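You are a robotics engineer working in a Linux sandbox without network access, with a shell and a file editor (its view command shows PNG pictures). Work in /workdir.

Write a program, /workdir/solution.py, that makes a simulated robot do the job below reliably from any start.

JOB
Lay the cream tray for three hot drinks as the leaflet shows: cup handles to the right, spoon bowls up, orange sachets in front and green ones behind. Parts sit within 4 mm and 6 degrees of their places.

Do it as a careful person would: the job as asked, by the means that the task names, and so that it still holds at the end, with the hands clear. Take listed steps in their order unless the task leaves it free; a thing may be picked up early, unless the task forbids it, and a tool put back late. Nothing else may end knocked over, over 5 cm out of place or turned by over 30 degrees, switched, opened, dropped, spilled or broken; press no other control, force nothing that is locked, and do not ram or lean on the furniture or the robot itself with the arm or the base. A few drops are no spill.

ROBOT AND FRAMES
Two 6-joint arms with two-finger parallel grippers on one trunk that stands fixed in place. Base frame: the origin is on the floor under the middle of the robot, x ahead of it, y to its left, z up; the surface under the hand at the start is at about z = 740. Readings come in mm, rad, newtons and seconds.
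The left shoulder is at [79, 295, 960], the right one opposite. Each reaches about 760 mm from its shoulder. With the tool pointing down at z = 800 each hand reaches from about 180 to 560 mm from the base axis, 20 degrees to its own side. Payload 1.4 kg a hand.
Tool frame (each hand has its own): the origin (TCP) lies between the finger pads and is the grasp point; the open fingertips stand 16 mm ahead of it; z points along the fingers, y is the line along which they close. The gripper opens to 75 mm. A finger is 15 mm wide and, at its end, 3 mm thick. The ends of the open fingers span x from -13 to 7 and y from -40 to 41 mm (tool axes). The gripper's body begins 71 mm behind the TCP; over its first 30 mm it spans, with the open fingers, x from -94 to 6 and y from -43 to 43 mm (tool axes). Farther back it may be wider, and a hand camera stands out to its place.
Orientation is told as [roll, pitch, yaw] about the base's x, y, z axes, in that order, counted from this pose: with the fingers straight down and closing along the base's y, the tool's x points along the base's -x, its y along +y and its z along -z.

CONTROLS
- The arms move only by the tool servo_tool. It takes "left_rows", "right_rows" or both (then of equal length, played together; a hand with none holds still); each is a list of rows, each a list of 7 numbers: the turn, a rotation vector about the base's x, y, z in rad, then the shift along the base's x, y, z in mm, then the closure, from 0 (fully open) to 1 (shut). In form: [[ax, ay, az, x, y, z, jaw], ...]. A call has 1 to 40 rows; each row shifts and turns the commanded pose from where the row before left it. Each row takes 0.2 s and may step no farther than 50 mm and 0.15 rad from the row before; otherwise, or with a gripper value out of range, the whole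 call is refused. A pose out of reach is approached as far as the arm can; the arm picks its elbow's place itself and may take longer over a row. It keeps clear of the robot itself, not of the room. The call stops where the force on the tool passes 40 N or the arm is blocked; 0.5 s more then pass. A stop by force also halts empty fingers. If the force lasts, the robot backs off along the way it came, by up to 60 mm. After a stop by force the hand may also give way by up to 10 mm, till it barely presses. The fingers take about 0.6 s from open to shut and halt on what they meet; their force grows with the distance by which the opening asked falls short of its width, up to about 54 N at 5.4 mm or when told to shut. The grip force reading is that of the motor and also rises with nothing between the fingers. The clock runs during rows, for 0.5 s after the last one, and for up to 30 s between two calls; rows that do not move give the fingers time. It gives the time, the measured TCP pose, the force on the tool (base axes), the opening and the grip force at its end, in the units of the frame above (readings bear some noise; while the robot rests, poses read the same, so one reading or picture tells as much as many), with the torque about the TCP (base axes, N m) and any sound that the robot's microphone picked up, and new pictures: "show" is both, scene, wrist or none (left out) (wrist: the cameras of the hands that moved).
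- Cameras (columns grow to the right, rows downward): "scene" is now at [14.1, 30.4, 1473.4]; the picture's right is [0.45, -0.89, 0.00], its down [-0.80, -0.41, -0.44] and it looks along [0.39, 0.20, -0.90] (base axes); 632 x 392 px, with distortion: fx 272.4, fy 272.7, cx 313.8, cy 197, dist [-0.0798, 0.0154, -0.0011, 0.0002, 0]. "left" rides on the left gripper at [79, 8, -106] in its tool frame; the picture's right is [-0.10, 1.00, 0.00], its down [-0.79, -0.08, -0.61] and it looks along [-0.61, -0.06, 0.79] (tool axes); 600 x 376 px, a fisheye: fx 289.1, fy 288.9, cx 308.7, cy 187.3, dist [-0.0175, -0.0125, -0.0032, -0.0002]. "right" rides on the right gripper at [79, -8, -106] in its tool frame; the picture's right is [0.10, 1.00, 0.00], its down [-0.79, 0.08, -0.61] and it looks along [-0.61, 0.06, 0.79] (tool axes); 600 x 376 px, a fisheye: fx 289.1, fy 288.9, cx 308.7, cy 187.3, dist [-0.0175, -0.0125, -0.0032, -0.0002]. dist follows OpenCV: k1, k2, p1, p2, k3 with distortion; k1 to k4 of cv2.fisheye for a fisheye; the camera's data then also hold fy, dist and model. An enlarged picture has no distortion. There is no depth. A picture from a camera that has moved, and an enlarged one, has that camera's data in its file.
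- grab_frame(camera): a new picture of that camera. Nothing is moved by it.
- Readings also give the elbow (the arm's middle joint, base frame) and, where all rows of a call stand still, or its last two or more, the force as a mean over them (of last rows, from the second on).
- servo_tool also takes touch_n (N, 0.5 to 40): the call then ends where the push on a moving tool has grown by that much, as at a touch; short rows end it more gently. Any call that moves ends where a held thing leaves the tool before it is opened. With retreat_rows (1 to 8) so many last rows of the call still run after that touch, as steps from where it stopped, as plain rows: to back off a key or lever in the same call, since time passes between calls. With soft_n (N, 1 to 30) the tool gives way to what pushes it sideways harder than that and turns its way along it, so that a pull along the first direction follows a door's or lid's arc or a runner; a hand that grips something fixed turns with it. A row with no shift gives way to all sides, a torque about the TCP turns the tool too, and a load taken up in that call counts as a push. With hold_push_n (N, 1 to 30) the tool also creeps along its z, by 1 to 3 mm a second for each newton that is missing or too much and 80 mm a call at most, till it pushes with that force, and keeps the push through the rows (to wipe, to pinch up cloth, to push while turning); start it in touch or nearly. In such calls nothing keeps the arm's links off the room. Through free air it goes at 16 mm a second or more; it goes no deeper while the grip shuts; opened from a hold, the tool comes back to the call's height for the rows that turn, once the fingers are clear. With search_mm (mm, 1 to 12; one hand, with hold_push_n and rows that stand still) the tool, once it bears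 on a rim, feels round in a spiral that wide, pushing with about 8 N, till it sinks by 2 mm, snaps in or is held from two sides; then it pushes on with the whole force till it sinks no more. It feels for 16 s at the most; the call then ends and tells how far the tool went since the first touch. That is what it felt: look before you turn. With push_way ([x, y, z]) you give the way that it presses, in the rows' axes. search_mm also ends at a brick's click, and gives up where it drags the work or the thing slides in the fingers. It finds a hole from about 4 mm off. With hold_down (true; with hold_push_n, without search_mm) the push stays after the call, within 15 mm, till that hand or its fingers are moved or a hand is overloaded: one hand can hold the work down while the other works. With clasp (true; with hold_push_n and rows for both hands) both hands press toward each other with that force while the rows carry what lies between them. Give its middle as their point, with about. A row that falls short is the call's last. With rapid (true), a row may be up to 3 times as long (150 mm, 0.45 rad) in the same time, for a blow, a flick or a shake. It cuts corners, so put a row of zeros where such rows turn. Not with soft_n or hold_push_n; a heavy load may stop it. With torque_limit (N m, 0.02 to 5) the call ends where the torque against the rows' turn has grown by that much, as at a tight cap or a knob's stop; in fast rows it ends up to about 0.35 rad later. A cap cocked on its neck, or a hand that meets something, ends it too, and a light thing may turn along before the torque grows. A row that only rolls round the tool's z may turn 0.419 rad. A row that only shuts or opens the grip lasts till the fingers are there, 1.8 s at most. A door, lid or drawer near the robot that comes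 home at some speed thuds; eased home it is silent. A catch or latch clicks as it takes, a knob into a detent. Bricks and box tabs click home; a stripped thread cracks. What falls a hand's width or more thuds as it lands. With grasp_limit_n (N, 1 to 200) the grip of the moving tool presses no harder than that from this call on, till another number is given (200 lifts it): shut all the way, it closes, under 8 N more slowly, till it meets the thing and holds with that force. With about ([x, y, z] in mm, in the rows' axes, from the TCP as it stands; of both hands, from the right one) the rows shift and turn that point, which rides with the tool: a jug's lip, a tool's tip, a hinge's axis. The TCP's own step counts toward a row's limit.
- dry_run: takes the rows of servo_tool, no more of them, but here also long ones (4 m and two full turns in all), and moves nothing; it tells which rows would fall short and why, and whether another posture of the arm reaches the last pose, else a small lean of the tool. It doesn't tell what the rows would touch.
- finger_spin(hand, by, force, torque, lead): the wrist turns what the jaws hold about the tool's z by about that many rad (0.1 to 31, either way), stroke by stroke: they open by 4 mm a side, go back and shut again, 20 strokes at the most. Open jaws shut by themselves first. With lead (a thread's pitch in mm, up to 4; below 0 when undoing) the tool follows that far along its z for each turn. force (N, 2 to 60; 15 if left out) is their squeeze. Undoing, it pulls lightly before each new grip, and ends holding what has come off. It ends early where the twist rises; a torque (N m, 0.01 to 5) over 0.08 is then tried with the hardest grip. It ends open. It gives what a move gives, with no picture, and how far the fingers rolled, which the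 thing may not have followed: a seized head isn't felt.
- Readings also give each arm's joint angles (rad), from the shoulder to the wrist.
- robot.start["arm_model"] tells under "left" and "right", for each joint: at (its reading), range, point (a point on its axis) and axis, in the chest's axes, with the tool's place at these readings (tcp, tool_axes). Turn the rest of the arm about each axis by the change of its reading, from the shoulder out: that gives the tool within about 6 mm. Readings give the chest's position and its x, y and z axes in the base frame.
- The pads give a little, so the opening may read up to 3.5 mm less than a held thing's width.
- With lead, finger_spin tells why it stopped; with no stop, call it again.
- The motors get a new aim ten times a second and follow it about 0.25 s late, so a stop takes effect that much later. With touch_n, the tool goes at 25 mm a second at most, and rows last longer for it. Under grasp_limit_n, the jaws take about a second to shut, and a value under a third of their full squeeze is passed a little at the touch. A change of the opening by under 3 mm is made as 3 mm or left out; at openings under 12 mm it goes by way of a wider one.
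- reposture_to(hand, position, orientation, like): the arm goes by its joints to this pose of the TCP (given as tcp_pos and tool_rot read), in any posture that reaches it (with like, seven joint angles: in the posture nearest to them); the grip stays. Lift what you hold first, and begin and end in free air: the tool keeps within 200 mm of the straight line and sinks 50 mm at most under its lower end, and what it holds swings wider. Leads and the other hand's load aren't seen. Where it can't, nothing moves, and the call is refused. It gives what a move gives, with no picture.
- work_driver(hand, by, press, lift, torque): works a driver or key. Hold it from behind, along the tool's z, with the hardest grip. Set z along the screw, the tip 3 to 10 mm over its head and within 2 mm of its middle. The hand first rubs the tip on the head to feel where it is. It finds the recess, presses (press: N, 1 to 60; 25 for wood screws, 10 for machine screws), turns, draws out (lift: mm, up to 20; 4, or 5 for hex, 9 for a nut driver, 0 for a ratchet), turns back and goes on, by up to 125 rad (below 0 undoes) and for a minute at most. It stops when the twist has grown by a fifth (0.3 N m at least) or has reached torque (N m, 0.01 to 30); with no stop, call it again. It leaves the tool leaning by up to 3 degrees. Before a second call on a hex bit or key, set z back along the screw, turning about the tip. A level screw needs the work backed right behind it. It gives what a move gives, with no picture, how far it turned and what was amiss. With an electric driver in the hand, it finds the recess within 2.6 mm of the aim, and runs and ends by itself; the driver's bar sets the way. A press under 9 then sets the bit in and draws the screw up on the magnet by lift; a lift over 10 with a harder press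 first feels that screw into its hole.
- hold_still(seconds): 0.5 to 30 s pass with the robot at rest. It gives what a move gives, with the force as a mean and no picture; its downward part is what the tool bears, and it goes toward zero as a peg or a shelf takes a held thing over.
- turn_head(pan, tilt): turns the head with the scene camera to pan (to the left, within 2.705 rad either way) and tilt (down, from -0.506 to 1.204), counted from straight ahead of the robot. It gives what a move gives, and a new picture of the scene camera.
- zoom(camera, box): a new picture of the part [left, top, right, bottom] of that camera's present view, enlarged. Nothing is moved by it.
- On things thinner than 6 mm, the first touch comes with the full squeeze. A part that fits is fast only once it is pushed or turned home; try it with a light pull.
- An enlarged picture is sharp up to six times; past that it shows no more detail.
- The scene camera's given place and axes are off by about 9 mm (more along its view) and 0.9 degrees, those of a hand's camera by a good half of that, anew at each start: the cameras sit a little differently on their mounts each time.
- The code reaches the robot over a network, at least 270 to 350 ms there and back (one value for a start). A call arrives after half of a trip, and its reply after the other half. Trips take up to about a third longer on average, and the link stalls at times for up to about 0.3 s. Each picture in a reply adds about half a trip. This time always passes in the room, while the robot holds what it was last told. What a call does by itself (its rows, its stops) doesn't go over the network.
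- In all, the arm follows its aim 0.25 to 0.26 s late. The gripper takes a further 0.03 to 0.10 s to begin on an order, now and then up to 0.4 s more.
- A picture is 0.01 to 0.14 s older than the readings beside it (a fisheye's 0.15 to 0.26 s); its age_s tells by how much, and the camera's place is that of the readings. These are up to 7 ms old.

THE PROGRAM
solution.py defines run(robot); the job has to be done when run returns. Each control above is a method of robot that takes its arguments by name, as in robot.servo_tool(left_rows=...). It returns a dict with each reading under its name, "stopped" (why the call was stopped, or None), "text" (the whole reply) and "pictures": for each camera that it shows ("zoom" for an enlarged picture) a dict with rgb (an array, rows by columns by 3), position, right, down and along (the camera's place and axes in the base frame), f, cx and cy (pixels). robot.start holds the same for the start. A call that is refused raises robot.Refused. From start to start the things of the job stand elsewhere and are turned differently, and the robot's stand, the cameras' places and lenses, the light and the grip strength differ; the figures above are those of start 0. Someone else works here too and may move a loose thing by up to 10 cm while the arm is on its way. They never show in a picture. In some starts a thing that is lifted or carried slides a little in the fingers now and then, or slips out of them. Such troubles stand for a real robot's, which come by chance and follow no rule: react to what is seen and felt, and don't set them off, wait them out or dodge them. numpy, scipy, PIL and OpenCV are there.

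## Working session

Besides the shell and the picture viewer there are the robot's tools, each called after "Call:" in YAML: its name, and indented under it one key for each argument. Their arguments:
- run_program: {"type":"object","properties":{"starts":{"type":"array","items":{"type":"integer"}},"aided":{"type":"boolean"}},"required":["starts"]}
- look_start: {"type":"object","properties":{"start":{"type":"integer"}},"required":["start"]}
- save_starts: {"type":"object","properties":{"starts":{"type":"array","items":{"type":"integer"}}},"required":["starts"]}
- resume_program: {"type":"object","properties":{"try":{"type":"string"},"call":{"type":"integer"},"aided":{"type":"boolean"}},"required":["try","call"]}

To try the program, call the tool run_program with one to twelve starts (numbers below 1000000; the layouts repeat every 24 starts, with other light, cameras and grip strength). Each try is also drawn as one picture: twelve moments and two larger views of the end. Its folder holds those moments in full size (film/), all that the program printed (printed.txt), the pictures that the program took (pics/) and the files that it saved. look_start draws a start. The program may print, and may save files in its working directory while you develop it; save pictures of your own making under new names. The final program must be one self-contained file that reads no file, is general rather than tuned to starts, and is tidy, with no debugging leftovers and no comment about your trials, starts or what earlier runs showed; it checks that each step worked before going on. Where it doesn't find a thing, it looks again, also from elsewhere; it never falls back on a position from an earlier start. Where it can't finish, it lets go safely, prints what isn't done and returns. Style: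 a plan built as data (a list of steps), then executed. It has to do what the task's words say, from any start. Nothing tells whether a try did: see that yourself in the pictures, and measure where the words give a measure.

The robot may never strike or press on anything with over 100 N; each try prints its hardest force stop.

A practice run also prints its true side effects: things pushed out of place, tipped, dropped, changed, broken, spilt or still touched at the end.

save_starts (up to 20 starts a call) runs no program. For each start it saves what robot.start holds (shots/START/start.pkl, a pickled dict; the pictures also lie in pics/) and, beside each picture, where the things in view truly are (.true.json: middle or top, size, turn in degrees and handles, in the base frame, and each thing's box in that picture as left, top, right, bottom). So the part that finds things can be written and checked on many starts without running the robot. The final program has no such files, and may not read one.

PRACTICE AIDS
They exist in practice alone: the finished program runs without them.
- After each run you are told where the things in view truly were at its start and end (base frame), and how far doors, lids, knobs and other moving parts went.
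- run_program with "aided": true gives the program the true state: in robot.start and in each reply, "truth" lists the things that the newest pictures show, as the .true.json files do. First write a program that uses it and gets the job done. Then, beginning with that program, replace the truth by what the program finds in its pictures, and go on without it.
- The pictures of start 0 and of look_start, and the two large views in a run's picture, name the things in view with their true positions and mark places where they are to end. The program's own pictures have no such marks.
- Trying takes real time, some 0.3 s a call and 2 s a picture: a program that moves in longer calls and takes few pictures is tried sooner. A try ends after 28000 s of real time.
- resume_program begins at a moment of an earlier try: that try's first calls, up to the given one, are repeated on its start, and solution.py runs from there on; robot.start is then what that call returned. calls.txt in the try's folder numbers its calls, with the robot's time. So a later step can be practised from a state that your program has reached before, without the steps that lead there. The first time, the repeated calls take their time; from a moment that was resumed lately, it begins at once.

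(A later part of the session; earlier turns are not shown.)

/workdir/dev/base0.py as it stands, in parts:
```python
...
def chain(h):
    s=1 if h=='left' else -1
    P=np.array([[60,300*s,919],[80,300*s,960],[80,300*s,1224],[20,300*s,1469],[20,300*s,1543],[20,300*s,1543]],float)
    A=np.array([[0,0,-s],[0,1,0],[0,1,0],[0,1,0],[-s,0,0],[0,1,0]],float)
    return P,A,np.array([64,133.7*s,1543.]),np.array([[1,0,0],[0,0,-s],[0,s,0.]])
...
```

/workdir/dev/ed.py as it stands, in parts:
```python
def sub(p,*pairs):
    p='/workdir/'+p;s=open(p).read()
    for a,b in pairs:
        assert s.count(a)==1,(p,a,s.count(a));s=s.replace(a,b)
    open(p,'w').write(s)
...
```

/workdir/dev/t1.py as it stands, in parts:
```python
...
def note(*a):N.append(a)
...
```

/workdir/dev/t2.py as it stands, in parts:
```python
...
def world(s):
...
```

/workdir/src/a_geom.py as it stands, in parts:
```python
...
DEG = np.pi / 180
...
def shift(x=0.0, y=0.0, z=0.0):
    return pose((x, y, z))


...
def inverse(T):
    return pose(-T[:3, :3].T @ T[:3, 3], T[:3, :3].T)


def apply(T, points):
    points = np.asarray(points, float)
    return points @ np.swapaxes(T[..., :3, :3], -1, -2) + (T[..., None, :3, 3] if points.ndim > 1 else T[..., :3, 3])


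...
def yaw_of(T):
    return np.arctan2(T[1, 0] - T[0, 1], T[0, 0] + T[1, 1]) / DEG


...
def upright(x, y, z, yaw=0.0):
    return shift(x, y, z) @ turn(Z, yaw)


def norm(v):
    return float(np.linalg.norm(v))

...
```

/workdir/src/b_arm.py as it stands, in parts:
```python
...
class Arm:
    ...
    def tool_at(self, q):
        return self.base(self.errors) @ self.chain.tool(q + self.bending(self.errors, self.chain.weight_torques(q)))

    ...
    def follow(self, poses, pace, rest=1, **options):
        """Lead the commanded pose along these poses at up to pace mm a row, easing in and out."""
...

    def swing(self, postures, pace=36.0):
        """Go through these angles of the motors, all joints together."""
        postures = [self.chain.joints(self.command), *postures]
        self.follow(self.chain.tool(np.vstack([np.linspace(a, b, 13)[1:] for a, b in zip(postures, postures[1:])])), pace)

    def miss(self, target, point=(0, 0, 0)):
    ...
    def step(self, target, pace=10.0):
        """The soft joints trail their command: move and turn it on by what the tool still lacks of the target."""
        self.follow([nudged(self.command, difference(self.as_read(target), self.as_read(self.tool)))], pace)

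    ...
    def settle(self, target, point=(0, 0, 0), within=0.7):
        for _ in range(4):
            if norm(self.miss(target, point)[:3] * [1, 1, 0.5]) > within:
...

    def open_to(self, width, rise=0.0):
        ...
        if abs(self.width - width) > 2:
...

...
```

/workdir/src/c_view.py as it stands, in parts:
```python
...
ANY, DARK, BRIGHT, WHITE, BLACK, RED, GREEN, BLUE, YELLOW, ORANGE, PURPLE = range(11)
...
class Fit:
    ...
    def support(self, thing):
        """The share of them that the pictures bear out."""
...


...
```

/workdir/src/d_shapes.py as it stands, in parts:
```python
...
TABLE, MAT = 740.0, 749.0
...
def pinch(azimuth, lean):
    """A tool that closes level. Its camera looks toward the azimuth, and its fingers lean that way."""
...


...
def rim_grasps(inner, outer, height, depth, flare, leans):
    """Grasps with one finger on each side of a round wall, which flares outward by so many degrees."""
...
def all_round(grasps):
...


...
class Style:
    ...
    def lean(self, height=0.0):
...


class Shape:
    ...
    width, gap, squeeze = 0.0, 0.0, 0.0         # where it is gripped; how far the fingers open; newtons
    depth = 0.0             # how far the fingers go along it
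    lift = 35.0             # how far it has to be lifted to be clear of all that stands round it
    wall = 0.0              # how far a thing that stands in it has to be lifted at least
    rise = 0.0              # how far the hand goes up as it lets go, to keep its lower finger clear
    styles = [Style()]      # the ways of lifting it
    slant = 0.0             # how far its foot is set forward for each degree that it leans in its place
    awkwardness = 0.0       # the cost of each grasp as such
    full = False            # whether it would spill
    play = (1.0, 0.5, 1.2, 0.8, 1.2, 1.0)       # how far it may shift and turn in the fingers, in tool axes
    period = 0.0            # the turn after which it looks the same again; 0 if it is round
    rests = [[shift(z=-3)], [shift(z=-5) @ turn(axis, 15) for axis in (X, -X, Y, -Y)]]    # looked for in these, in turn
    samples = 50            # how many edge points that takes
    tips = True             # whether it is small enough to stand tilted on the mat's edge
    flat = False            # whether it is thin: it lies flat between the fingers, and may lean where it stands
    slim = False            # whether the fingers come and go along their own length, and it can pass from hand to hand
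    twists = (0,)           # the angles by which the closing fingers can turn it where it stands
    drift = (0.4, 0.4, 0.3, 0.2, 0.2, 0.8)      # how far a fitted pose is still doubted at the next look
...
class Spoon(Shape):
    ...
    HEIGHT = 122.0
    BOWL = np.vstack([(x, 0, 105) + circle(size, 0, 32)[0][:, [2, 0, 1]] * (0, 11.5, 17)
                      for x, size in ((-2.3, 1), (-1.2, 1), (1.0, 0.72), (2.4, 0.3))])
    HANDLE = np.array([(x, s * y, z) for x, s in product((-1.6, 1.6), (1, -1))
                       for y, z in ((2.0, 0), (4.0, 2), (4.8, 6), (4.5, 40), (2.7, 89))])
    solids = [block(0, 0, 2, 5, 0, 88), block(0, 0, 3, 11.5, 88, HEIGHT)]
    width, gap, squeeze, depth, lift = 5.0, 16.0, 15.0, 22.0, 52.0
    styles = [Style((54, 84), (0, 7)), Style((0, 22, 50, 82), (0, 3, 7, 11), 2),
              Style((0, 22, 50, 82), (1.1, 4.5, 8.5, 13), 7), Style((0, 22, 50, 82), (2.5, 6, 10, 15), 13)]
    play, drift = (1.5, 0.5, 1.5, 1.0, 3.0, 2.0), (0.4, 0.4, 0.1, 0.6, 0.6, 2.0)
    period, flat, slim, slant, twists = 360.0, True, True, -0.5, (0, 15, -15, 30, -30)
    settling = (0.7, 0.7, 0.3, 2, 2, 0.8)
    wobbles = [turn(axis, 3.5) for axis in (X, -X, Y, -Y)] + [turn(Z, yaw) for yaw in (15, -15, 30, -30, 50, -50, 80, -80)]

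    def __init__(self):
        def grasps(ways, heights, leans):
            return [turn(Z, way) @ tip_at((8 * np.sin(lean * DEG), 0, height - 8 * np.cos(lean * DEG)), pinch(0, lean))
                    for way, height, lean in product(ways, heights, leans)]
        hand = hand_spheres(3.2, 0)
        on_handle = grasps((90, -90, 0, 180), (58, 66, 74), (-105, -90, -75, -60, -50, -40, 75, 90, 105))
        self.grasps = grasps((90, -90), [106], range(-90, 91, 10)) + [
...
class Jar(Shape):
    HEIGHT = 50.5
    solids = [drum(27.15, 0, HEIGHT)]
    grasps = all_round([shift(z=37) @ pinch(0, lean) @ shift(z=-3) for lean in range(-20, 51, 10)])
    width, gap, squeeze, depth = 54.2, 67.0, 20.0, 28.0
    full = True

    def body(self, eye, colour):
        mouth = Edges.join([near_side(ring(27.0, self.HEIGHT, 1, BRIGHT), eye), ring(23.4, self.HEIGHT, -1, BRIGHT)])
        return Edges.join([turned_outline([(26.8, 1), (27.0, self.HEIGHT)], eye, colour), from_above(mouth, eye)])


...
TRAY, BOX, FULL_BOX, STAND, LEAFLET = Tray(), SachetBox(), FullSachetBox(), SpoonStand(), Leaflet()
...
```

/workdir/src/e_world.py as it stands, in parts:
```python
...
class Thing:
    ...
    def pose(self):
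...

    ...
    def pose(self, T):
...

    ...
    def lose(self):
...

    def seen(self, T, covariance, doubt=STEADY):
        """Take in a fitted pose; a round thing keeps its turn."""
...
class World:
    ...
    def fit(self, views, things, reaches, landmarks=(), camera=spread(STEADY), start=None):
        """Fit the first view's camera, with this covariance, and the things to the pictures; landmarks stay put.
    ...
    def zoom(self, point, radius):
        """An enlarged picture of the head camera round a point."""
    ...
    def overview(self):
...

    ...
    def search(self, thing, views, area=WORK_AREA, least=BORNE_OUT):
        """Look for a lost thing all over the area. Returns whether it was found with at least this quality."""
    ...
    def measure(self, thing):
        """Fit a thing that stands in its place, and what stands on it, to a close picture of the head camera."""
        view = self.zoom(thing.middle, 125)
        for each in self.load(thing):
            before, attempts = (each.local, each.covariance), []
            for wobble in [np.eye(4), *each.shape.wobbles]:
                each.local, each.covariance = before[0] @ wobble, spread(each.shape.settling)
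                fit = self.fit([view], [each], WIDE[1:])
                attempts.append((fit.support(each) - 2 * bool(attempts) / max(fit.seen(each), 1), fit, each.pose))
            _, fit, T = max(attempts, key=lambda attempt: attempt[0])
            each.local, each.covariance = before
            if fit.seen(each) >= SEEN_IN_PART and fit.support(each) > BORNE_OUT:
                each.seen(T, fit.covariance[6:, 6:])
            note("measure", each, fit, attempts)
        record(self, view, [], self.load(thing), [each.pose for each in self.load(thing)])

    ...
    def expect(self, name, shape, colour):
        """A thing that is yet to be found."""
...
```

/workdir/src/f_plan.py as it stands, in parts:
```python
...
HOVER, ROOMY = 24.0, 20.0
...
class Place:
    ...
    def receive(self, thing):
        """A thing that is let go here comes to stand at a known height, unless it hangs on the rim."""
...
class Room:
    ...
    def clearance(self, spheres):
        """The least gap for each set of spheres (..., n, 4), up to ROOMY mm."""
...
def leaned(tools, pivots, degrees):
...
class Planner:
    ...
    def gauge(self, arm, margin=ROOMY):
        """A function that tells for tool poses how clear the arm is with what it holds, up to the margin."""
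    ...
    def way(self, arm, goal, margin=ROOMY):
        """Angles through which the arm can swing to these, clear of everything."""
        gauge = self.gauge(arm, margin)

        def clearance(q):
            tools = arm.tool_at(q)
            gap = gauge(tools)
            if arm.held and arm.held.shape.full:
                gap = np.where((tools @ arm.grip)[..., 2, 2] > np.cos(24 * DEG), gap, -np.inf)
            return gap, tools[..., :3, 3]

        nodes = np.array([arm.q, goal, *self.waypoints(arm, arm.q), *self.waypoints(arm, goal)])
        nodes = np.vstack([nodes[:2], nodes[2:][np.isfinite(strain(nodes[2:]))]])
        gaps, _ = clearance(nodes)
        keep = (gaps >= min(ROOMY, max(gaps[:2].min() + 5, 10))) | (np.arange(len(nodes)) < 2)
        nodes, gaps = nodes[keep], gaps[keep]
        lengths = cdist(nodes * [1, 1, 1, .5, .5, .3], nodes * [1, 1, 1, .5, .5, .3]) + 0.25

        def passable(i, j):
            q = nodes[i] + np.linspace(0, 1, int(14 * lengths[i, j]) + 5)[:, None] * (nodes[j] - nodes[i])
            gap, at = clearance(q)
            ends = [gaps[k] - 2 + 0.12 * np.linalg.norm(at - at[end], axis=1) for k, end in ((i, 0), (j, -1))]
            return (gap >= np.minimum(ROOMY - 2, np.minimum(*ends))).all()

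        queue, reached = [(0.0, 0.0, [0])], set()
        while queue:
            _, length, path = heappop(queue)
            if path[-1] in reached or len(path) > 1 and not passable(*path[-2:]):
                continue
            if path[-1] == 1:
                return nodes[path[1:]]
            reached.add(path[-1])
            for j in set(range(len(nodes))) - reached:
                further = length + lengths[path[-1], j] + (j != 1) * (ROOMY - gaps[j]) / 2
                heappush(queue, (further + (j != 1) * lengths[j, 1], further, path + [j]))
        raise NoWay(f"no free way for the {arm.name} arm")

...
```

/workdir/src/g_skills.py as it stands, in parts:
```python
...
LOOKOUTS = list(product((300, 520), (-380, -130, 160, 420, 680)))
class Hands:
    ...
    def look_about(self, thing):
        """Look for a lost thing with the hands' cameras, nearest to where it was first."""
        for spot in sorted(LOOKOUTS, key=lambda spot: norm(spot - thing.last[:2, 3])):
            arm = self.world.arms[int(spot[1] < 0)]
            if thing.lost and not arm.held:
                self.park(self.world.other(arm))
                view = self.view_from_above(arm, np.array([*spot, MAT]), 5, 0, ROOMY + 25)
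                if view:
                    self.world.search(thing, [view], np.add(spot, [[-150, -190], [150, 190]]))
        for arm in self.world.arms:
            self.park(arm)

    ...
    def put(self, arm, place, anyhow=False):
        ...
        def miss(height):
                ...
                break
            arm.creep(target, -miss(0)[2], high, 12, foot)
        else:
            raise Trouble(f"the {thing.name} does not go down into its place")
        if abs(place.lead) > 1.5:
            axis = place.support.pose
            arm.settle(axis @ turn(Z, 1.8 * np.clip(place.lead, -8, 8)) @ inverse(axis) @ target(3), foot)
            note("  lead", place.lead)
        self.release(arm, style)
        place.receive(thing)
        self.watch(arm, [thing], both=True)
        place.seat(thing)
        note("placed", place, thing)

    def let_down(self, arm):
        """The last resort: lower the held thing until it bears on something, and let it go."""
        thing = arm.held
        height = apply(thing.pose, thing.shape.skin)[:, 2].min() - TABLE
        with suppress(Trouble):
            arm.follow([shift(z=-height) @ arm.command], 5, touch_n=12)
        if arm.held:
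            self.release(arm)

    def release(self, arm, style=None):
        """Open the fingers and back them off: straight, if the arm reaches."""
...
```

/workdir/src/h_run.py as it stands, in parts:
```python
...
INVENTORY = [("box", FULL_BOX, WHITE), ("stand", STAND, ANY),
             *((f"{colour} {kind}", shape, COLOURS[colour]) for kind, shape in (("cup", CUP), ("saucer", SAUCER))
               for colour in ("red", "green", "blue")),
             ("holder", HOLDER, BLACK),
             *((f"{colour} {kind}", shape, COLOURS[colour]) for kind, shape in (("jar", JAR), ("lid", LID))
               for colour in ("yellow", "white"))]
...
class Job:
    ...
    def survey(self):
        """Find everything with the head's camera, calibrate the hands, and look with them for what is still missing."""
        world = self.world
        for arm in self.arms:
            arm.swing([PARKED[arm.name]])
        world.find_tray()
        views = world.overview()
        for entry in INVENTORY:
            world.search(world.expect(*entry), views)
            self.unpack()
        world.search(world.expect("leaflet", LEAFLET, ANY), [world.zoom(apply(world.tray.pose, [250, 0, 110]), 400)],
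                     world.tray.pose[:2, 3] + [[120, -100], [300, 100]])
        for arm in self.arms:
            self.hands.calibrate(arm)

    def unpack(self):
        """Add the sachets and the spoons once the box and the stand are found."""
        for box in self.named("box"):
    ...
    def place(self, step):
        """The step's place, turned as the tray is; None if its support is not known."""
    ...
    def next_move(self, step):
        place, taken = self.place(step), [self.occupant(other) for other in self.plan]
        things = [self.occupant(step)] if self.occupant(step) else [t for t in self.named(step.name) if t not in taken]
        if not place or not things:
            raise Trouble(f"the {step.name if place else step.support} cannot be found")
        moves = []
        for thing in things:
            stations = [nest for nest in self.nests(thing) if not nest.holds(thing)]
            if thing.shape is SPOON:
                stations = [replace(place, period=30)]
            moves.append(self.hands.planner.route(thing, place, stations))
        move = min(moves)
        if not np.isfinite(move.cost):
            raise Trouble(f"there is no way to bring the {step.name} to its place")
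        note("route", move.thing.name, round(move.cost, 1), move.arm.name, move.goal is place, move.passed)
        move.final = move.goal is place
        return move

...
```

```bash
cd /workdir; cat > dev/e.py <<'EOF'
from ed import *
sub('src/d_shapes.py',
("""    grasps = all_round([shift(z=37) @ pinch(0, lean) @ shift(z=-3) for lean in range(-20, 51, 10)])
    width, gap, squeeze, depth = 54.2, 67.0, 20.0, 28.0
    full = True
""","""    grasps = all_round(rim_grasps(23.4, 27.15, HEIGHT, 13, 0, range(-50, 61, 10)))
    width, gap, squeeze, depth = 6.0, 18.0, 30.0, 14.0
"""),
("""    full = False            # whether it would spill
""",""),
("(1.1, 4.5, 8.5, 13), 7)","(1.1, 4.5, 8.5, 13), 5)"),("(2.5, 6, 10, 15), 13)","(2.5, 6, 10, 15), 8)"),
("360.0, True, True, -0.5, (0, 15","360.0, True, True, 0.2, (0, 15"),
("for yaw in (15, -15, 30, -30, 50, -50, 80, -80)]","for yaw in (25, -25, 40, -40, 60, -60, 85, -85)]"),
("settling = (0.7, 0.7, 0.3, 2, 2, 0.8)","settling = (0.7, 0.7, 0.3, 2, 2, 1.2)"))
sub('src/f_plan.py',
("""            tools = arm.tool_at(q)
            gap = gauge(tools)
            if arm.held and arm.held.shape.full:
                gap = np.where((tools @ arm.grip)[..., 2, 2] > np.cos(24 * DEG), gap, -np.inf)
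            return gap, tools[..., :3, 3]
""","""            tools = arm.tool_at(q)
            return gauge(tools), tools[..., :3, 3]
"""),
("""        gaps, _ = clearance(nodes)
""","""        gaps, places = clearance(nodes)
        tolls = (ROOMY - gaps) / 2 + bool(arm.held) * np.maximum(places[:, 2] - places[:2, 2].max(), 0) / 100
"""),
("""        nodes, gaps = nodes[keep], gaps[keep]
""","""        nodes, gaps, tolls = nodes[keep], gaps[keep], tolls[keep]
"""),
("(j != 1) * (ROOMY - gaps[j]) / 2","(j != 1) * tolls[j]"),
('''"""Angles through which the arm can swing to these, clear of everything."""''','''"""Angles through which the arm can swing to these, clear of everything; a load is carried low."""'''))
sub('src/b_arm.py',
("def swing(self, postures, pace=36.0):","def swing(self, postures):"),
("""        self.follow(self.chain.tool(np.vstack([np.linspace(a, b, 13)[1:] for a, b in zip(postures, postures[1:])])), pace)
""","""        postures = np.vstack([np.linspace(a, b, 13)[1:] for a, b in zip(postures, postures[1:])])
        self.follow(self.chain.tool(postures), 24.0 if self.held else 36.0)
"""))
sub('src/g_skills.py',
("""        for spot in sorted(LOOKOUTS, key=lambda spot: norm(spot - thing.last[:2, 3])):
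""","""        for roll, spot in product((0, -60, 60), sorted(LOOKOUTS, key=lambda spot: norm(spot - thing.last[:2, 3]))):
"""),
("np.array([*spot, MAT]), 5, 0, ROOMY + 25)","np.array([*spot, MAT]), 5, roll, ROOMY + 25)"),
("""        self.release(arm, style)
        place.receive(thing)
""","""        if shape.slim and style.lean():
            self.nudge_upright(arm)
        self.release(arm, style)
        place.receive(thing)
"""),
("""    def let_down(self, arm):
""","""    def nudge_upright(self, arm):
        \"\"\"Loosen the grip on a slim thing that leans in its hole, and bring its top over its foot with the fingers aslant.\"\"\"
        T = arm.held.pose
        tool = upright(*T[:3, 3], yaw_of(T)) @ inverse(arm.grip)
        tool = leaned(tool, tool[:3, 3], 4.0)
        arm.open_to(arm.width + 3.5)
        arm.step(tool)
        arm.settle(tool)
        note("  nudged", arm.miss(tool), arm.width)

    def let_down(self, arm):
"""))
sub('src/e_world.py',
("fit.support(each) - 2 * bool(attempts) / max(fit.seen(each), 1)","fit.support(each) - 2.5 * bool(attempts) / max(fit.seen(each), 1)"))
sub('src/h_run.py',
("""        views = world.overview()
        for entry in INVENTORY:
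            world.search(world.expect(*entry), views)
            self.unpack()
        world.search(world.expect("leaflet", LEAFLET, ANY), [world.zoom(apply(world.tray.pose, [250, 0, 110]), 400)],
                     world.tray.pose[:2, 3] + [[120, -100], [300, 100]])
""","""        world.search(world.expect("leaflet", LEAFLET, ANY), [world.zoom(apply(world.tray.pose, [250, 0, 110]), 400)],
                     world.tray.pose[:2, 3] + [[120, -100], [300, 100]])
        views = world.overview()
        for entry in INVENTORY:
            world.search(world.expect(*entry), views)
            self.unpack()
"""),
("""        if not np.isfinite(move.cost):
            raise""","""        if not np.isfinite(move.cost):
            if not move.thing.support:
                move.thing.lose()
                self.hands.look_about(move.thing)
            raise"""))
EOF
cd dev; python3 e.py; cd ..; dev/build.sh r_a.py ''; cat dev/fake.py; cat dev/t1.py; cat dev/t4.py | head -20; cat dev/lib.py | head -30; ls runs/031_start103/pics | head -30; head -12 runs/031_start103/calls.txt | cut -c1-150
```

```text
# offline stand-in for the scene camera: zooms are resampled from survey tiles
def survey_path(s):
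    for d in sorted(glob.glob(f'/workdir/runs/*_start{s}/log.pkl'),reverse=True):
        if os.path.basename(os.path.dirname(d))[:3] in SURVEY_RUNS: return d
SURVEY_RUNS=('010','011','012')
class FakeScene:
    def __init__(self,s):
        self.L=pickle.load(open(survey_path(s),'rb'));self.scene=View(self.L['scene']);self.tiles=[View(t) for t in self.L['tiles']]
        self.start=dict(self.L['reply'],pictures={'scene':self.L['scene']});self.truth=self.L['truth'];self.n=0
    def render(self,f,cx,cy,w,h):
        v,u=np.mgrid[:h,:w];P=np.stack([(u+.5-cx)/f,(v+.5-cy)/f,np.ones((h,w))],-1)*100
        out=self.scene.sample(self.scene.project(P))
        for t in self.tiles:
            uv=t.project(P);ok=t.shows(uv,1)
            if ok.any():
                im=t.rgb if f>.7*t.focal[0] else cv2.GaussianBlur(t.rgb,(0,0),.4*t.focal[0]/f)
                out[ok]=t.sample(uv[ok],im)
        return dict(self.L['tiles'][0],rgb=out.astype(np.uint8),f=f,cx=cx,cy=cy)
    def zoom(self,camera,box):
        self.n+=1
        d=self.scene.rays(np.array([[box[0],box[1]],[box[2],box[3]],[box[0],box[3]],[box[2],box[1]]])-.5);p=d[:,:2]/d[:,2:]
        lo,hi=p.min(0),p.max(0);f=632/(hi-lo).max();w,h=np.round((hi-lo)*f).astype(int)
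        return dict(self.start,pictures={'zoom':self.render(f,-lo[0]*f,-lo[1]*f,w,h)})
    def grab_frame(self,camera): return self.start
    def turn_head(self,pan,tilt): return self.start
exec(open('/workdir/dev/lib.py').read())
N=[]
def note(*a):N.append(a)
for s in map(int,sys.argv[1:]):
    F=FakeScene(s);W=World(F,[Arm(F,'left'),Arm(F,'right')]);t0=time.time()
    W.find_tray();tr=F.truth[0];TT=upright(*tr['centre'][:2],749,tr['yaw']+90)@inverse(W.tray.pose)
    views=W.overview();out=[]
    L=[('box',FULL_BOX,WHITE),('stand',STAND,ANY)]+[(c+' cup',CUP,COLOURS[c]) for c in('red','green','blue')]+[(c+' saucer',SAUCER,COLOURS[c]) for c in('red','green','blue')]+[('holder',HOLDER,BLACK)]+[(c+' '+n,sh,COLOURS[c]) for n,sh in(('jar',JAR),('lid',LID)) for c in('yellow','white')]+[('leaflet',LEAFLET,ANY)]
    for n,sh,c in L:
        t=Thing(n,sh,c);N.clear();ok=W.search(t,views) if sh is not LEAFLET else W.search(t,[W.zoom(apply(W.tray.pose,[250,0,110]),400)],W.tray.pose[:2,3]+[[120,-100],[300,100]])
        if not ok or len(N)>1 or N[0][-1]<.7: out.append(n+' '+' '.join(f'{x[4]}' for x in N))
        if ok and sh is LEAFLET and 0: out.append('leaf %s %d'%(np.round(t.pose[:2,3]-W.tray.pose[:2,3]),yaw_of(t.pose)))
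        if not ok: out.append(n.upper()+' NOT FOUND');continue
        if sh is FULL_BOX: out.append('%.1f'%min(W.find_sachets(t))+''.join(x.name[0] for x in W.things[-6:])+'%.1f'%min(x[1] for x in N[-6:]))
        if sh is STAND: out.append('%.1f'%min(W.find_spoons(t)))
        tt=[x for x in F.truth if n in x['name']];P=TT@t.pose
        if tt:
            e=apply(P,sh.middle+(12*X if sh is CUP else 0))-tt[0]['centre'];dy=wrap(yaw_of(P)-tt[0]['yaw']-(90 if sh is HOLDER else 0),sh.period) if sh.period else 0;dt=tilt_of(P)-tt[0]['tilt']
            if norm(e)>8 or abs(dy)>4 or abs(dt)>3: out.append(f'{n} {np.round(e)} dyaw {dy:.0f} tilt {tilt_of(P):.0f}/{tt[0]["tilt"]}')
    print(s,round(time.time()-t0),'; '.join(out),flush=True)
    pickle.dump(([(t.name,type(t.shape).__name__,t.colour,t.pose) for t in W.things],W.scene.pose),open(f'/workdir/dev/cache/w{s}.pkl','wb'))
    cv2.imwrite(f'/workdir/dev/cache/w{s}.png',np.hstack([draw(W,v,W.things) for v in views]))
exec(open('/workdir/dev/t2.py').read().split("if __na"+"me__")[0])
class Refused(Exception): pass
def job(s,W=None):
    W=W or world(s);W.robot.Refused=Refused;J=Job(W.robot,make_plan());J.world,J.arms,J.hands=W,W.arms,Hands(W);return J
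import pickle,glob,os,sys,time
os.environ.setdefault('OMP_NUM_THREADS','1');os.environ.setdefault('OPENBLAS_NUM_THREADS','1')
for f in sorted(glob.glob('/workdir/src/*.py')): exec(compile(open(f).read(),f,'exec'))
exec(open('/workdir/dev/fake.py').read())
np.set_printoptions(precision=2,suppress=True,linewidth=170)
def draw(W,view,things,s=1.0,gamma=.7,crop=None):
    im=cv2.resize((255*(view.rgb[...,::-1]/255)**gamma).astype(np.uint8),None,fx=s,fy=s,interpolation=cv2.INTER_CUBIC)
    for t in things:
        e=W.outline(view,t)
        if len(e)==0: continue
        uv,n=edge_pixels(view,e.moved(t.pose));gap,st=find_edges(view,uv,n,e.kind,1.5)
        for u,g,k in zip(uv,gap,st): cv2.circle(im,tuple(np.round(((u+.5)*s-.5)*16).astype(int)),16,(255,0,255) if abs(g)<1 and k>.02 else (0,255,255),-1,cv2.LINE_AA,4)
    if crop is not None:
        c=(view.pixels(crop[0])*s).astype(int);r=crop[1];im=np.pad(im,((r,r),(r,r),(0,0)));c=np.clip(c,0,[im.shape[1]-2*r,im.shape[0]-2*r]);im=im[c[1]:c[1]+2*r,c[0]:c[0]+2*r]
    return im
def grid(ims,cols,out='/workdir/m.png'):
    H=max(i.shape[0] for i in ims);W=max(i.shape[1] for i in ims)
    M=np.zeros((H*((len(ims)+cols-1)//cols),W*cols,3),np.uint8)
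    for k,i in enumerate(ims): M[k//cols*H:k//cols*H+i.shape[0],k%cols*W:k%cols*W+i.shape[1]]=i
    cv2.imwrite(out,M)
import json
def pic(path):
    d=json.load(open(path[:-4]+'.json'));d['rgb']=cv2.imread(path)[...,::-1];return d
000_left.json
000_left.png
000_right.json
000_right.png
000_scene.json
000_scene.png
004_scene.json
004_scene.png
005_zoom.json
005_zoom.png
006_zoom.json
006_zoom.png
007_zoom.json
007_zoom.png
008_zoom.json
008_zoom.png
010_zoom.json
010_zoom.png
011_zoom.json
011_zoom.png
012_zoom.json
012_zoom.png
014_zoom.json
014_zoom.png
015_zoom.json
015_zoom.png
016_zoom.json
016_zoom.png
017_zoom.json
017_zoom.png
1 4.7 s servo_tool
2 8.5 s servo_tool
3 9.9 s turn_head
4 10.4 s zoom
5 11.0 s zoom
6 14.7 s zoom
7 15.3 s zoom
8 15.7 s zoom
9 20.0 s zoom
10 20.6 s zoom
11 23.0 s zoom
12 23.5 s zoom
```

```bash
cd /workdir; ls; wc -l src/*.py; ls runs | tail -15
```

```text
__pycache__
dev
m.png
m0.png
m1.png
m2.png
m3.png
mont.py
old
pics
runs
shots
solution.py
src
start0
summ.py
    94 src/a_geom.py
   296 src/b_arm.py
   254 src/c_view.py
   494 src/d_shapes.py
   467 src/e_world.py
   300 src/f_plan.py
   262 src/g_skills.py
   271 src/h_run.py
  2438 total
030_start91
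030_start93
030_start94
031_start100
031_start103
031_start104
031_start106
031_start108
031_start109
031_start110
031_start115
031_start118
031_start119
031_start97
031_start98
```

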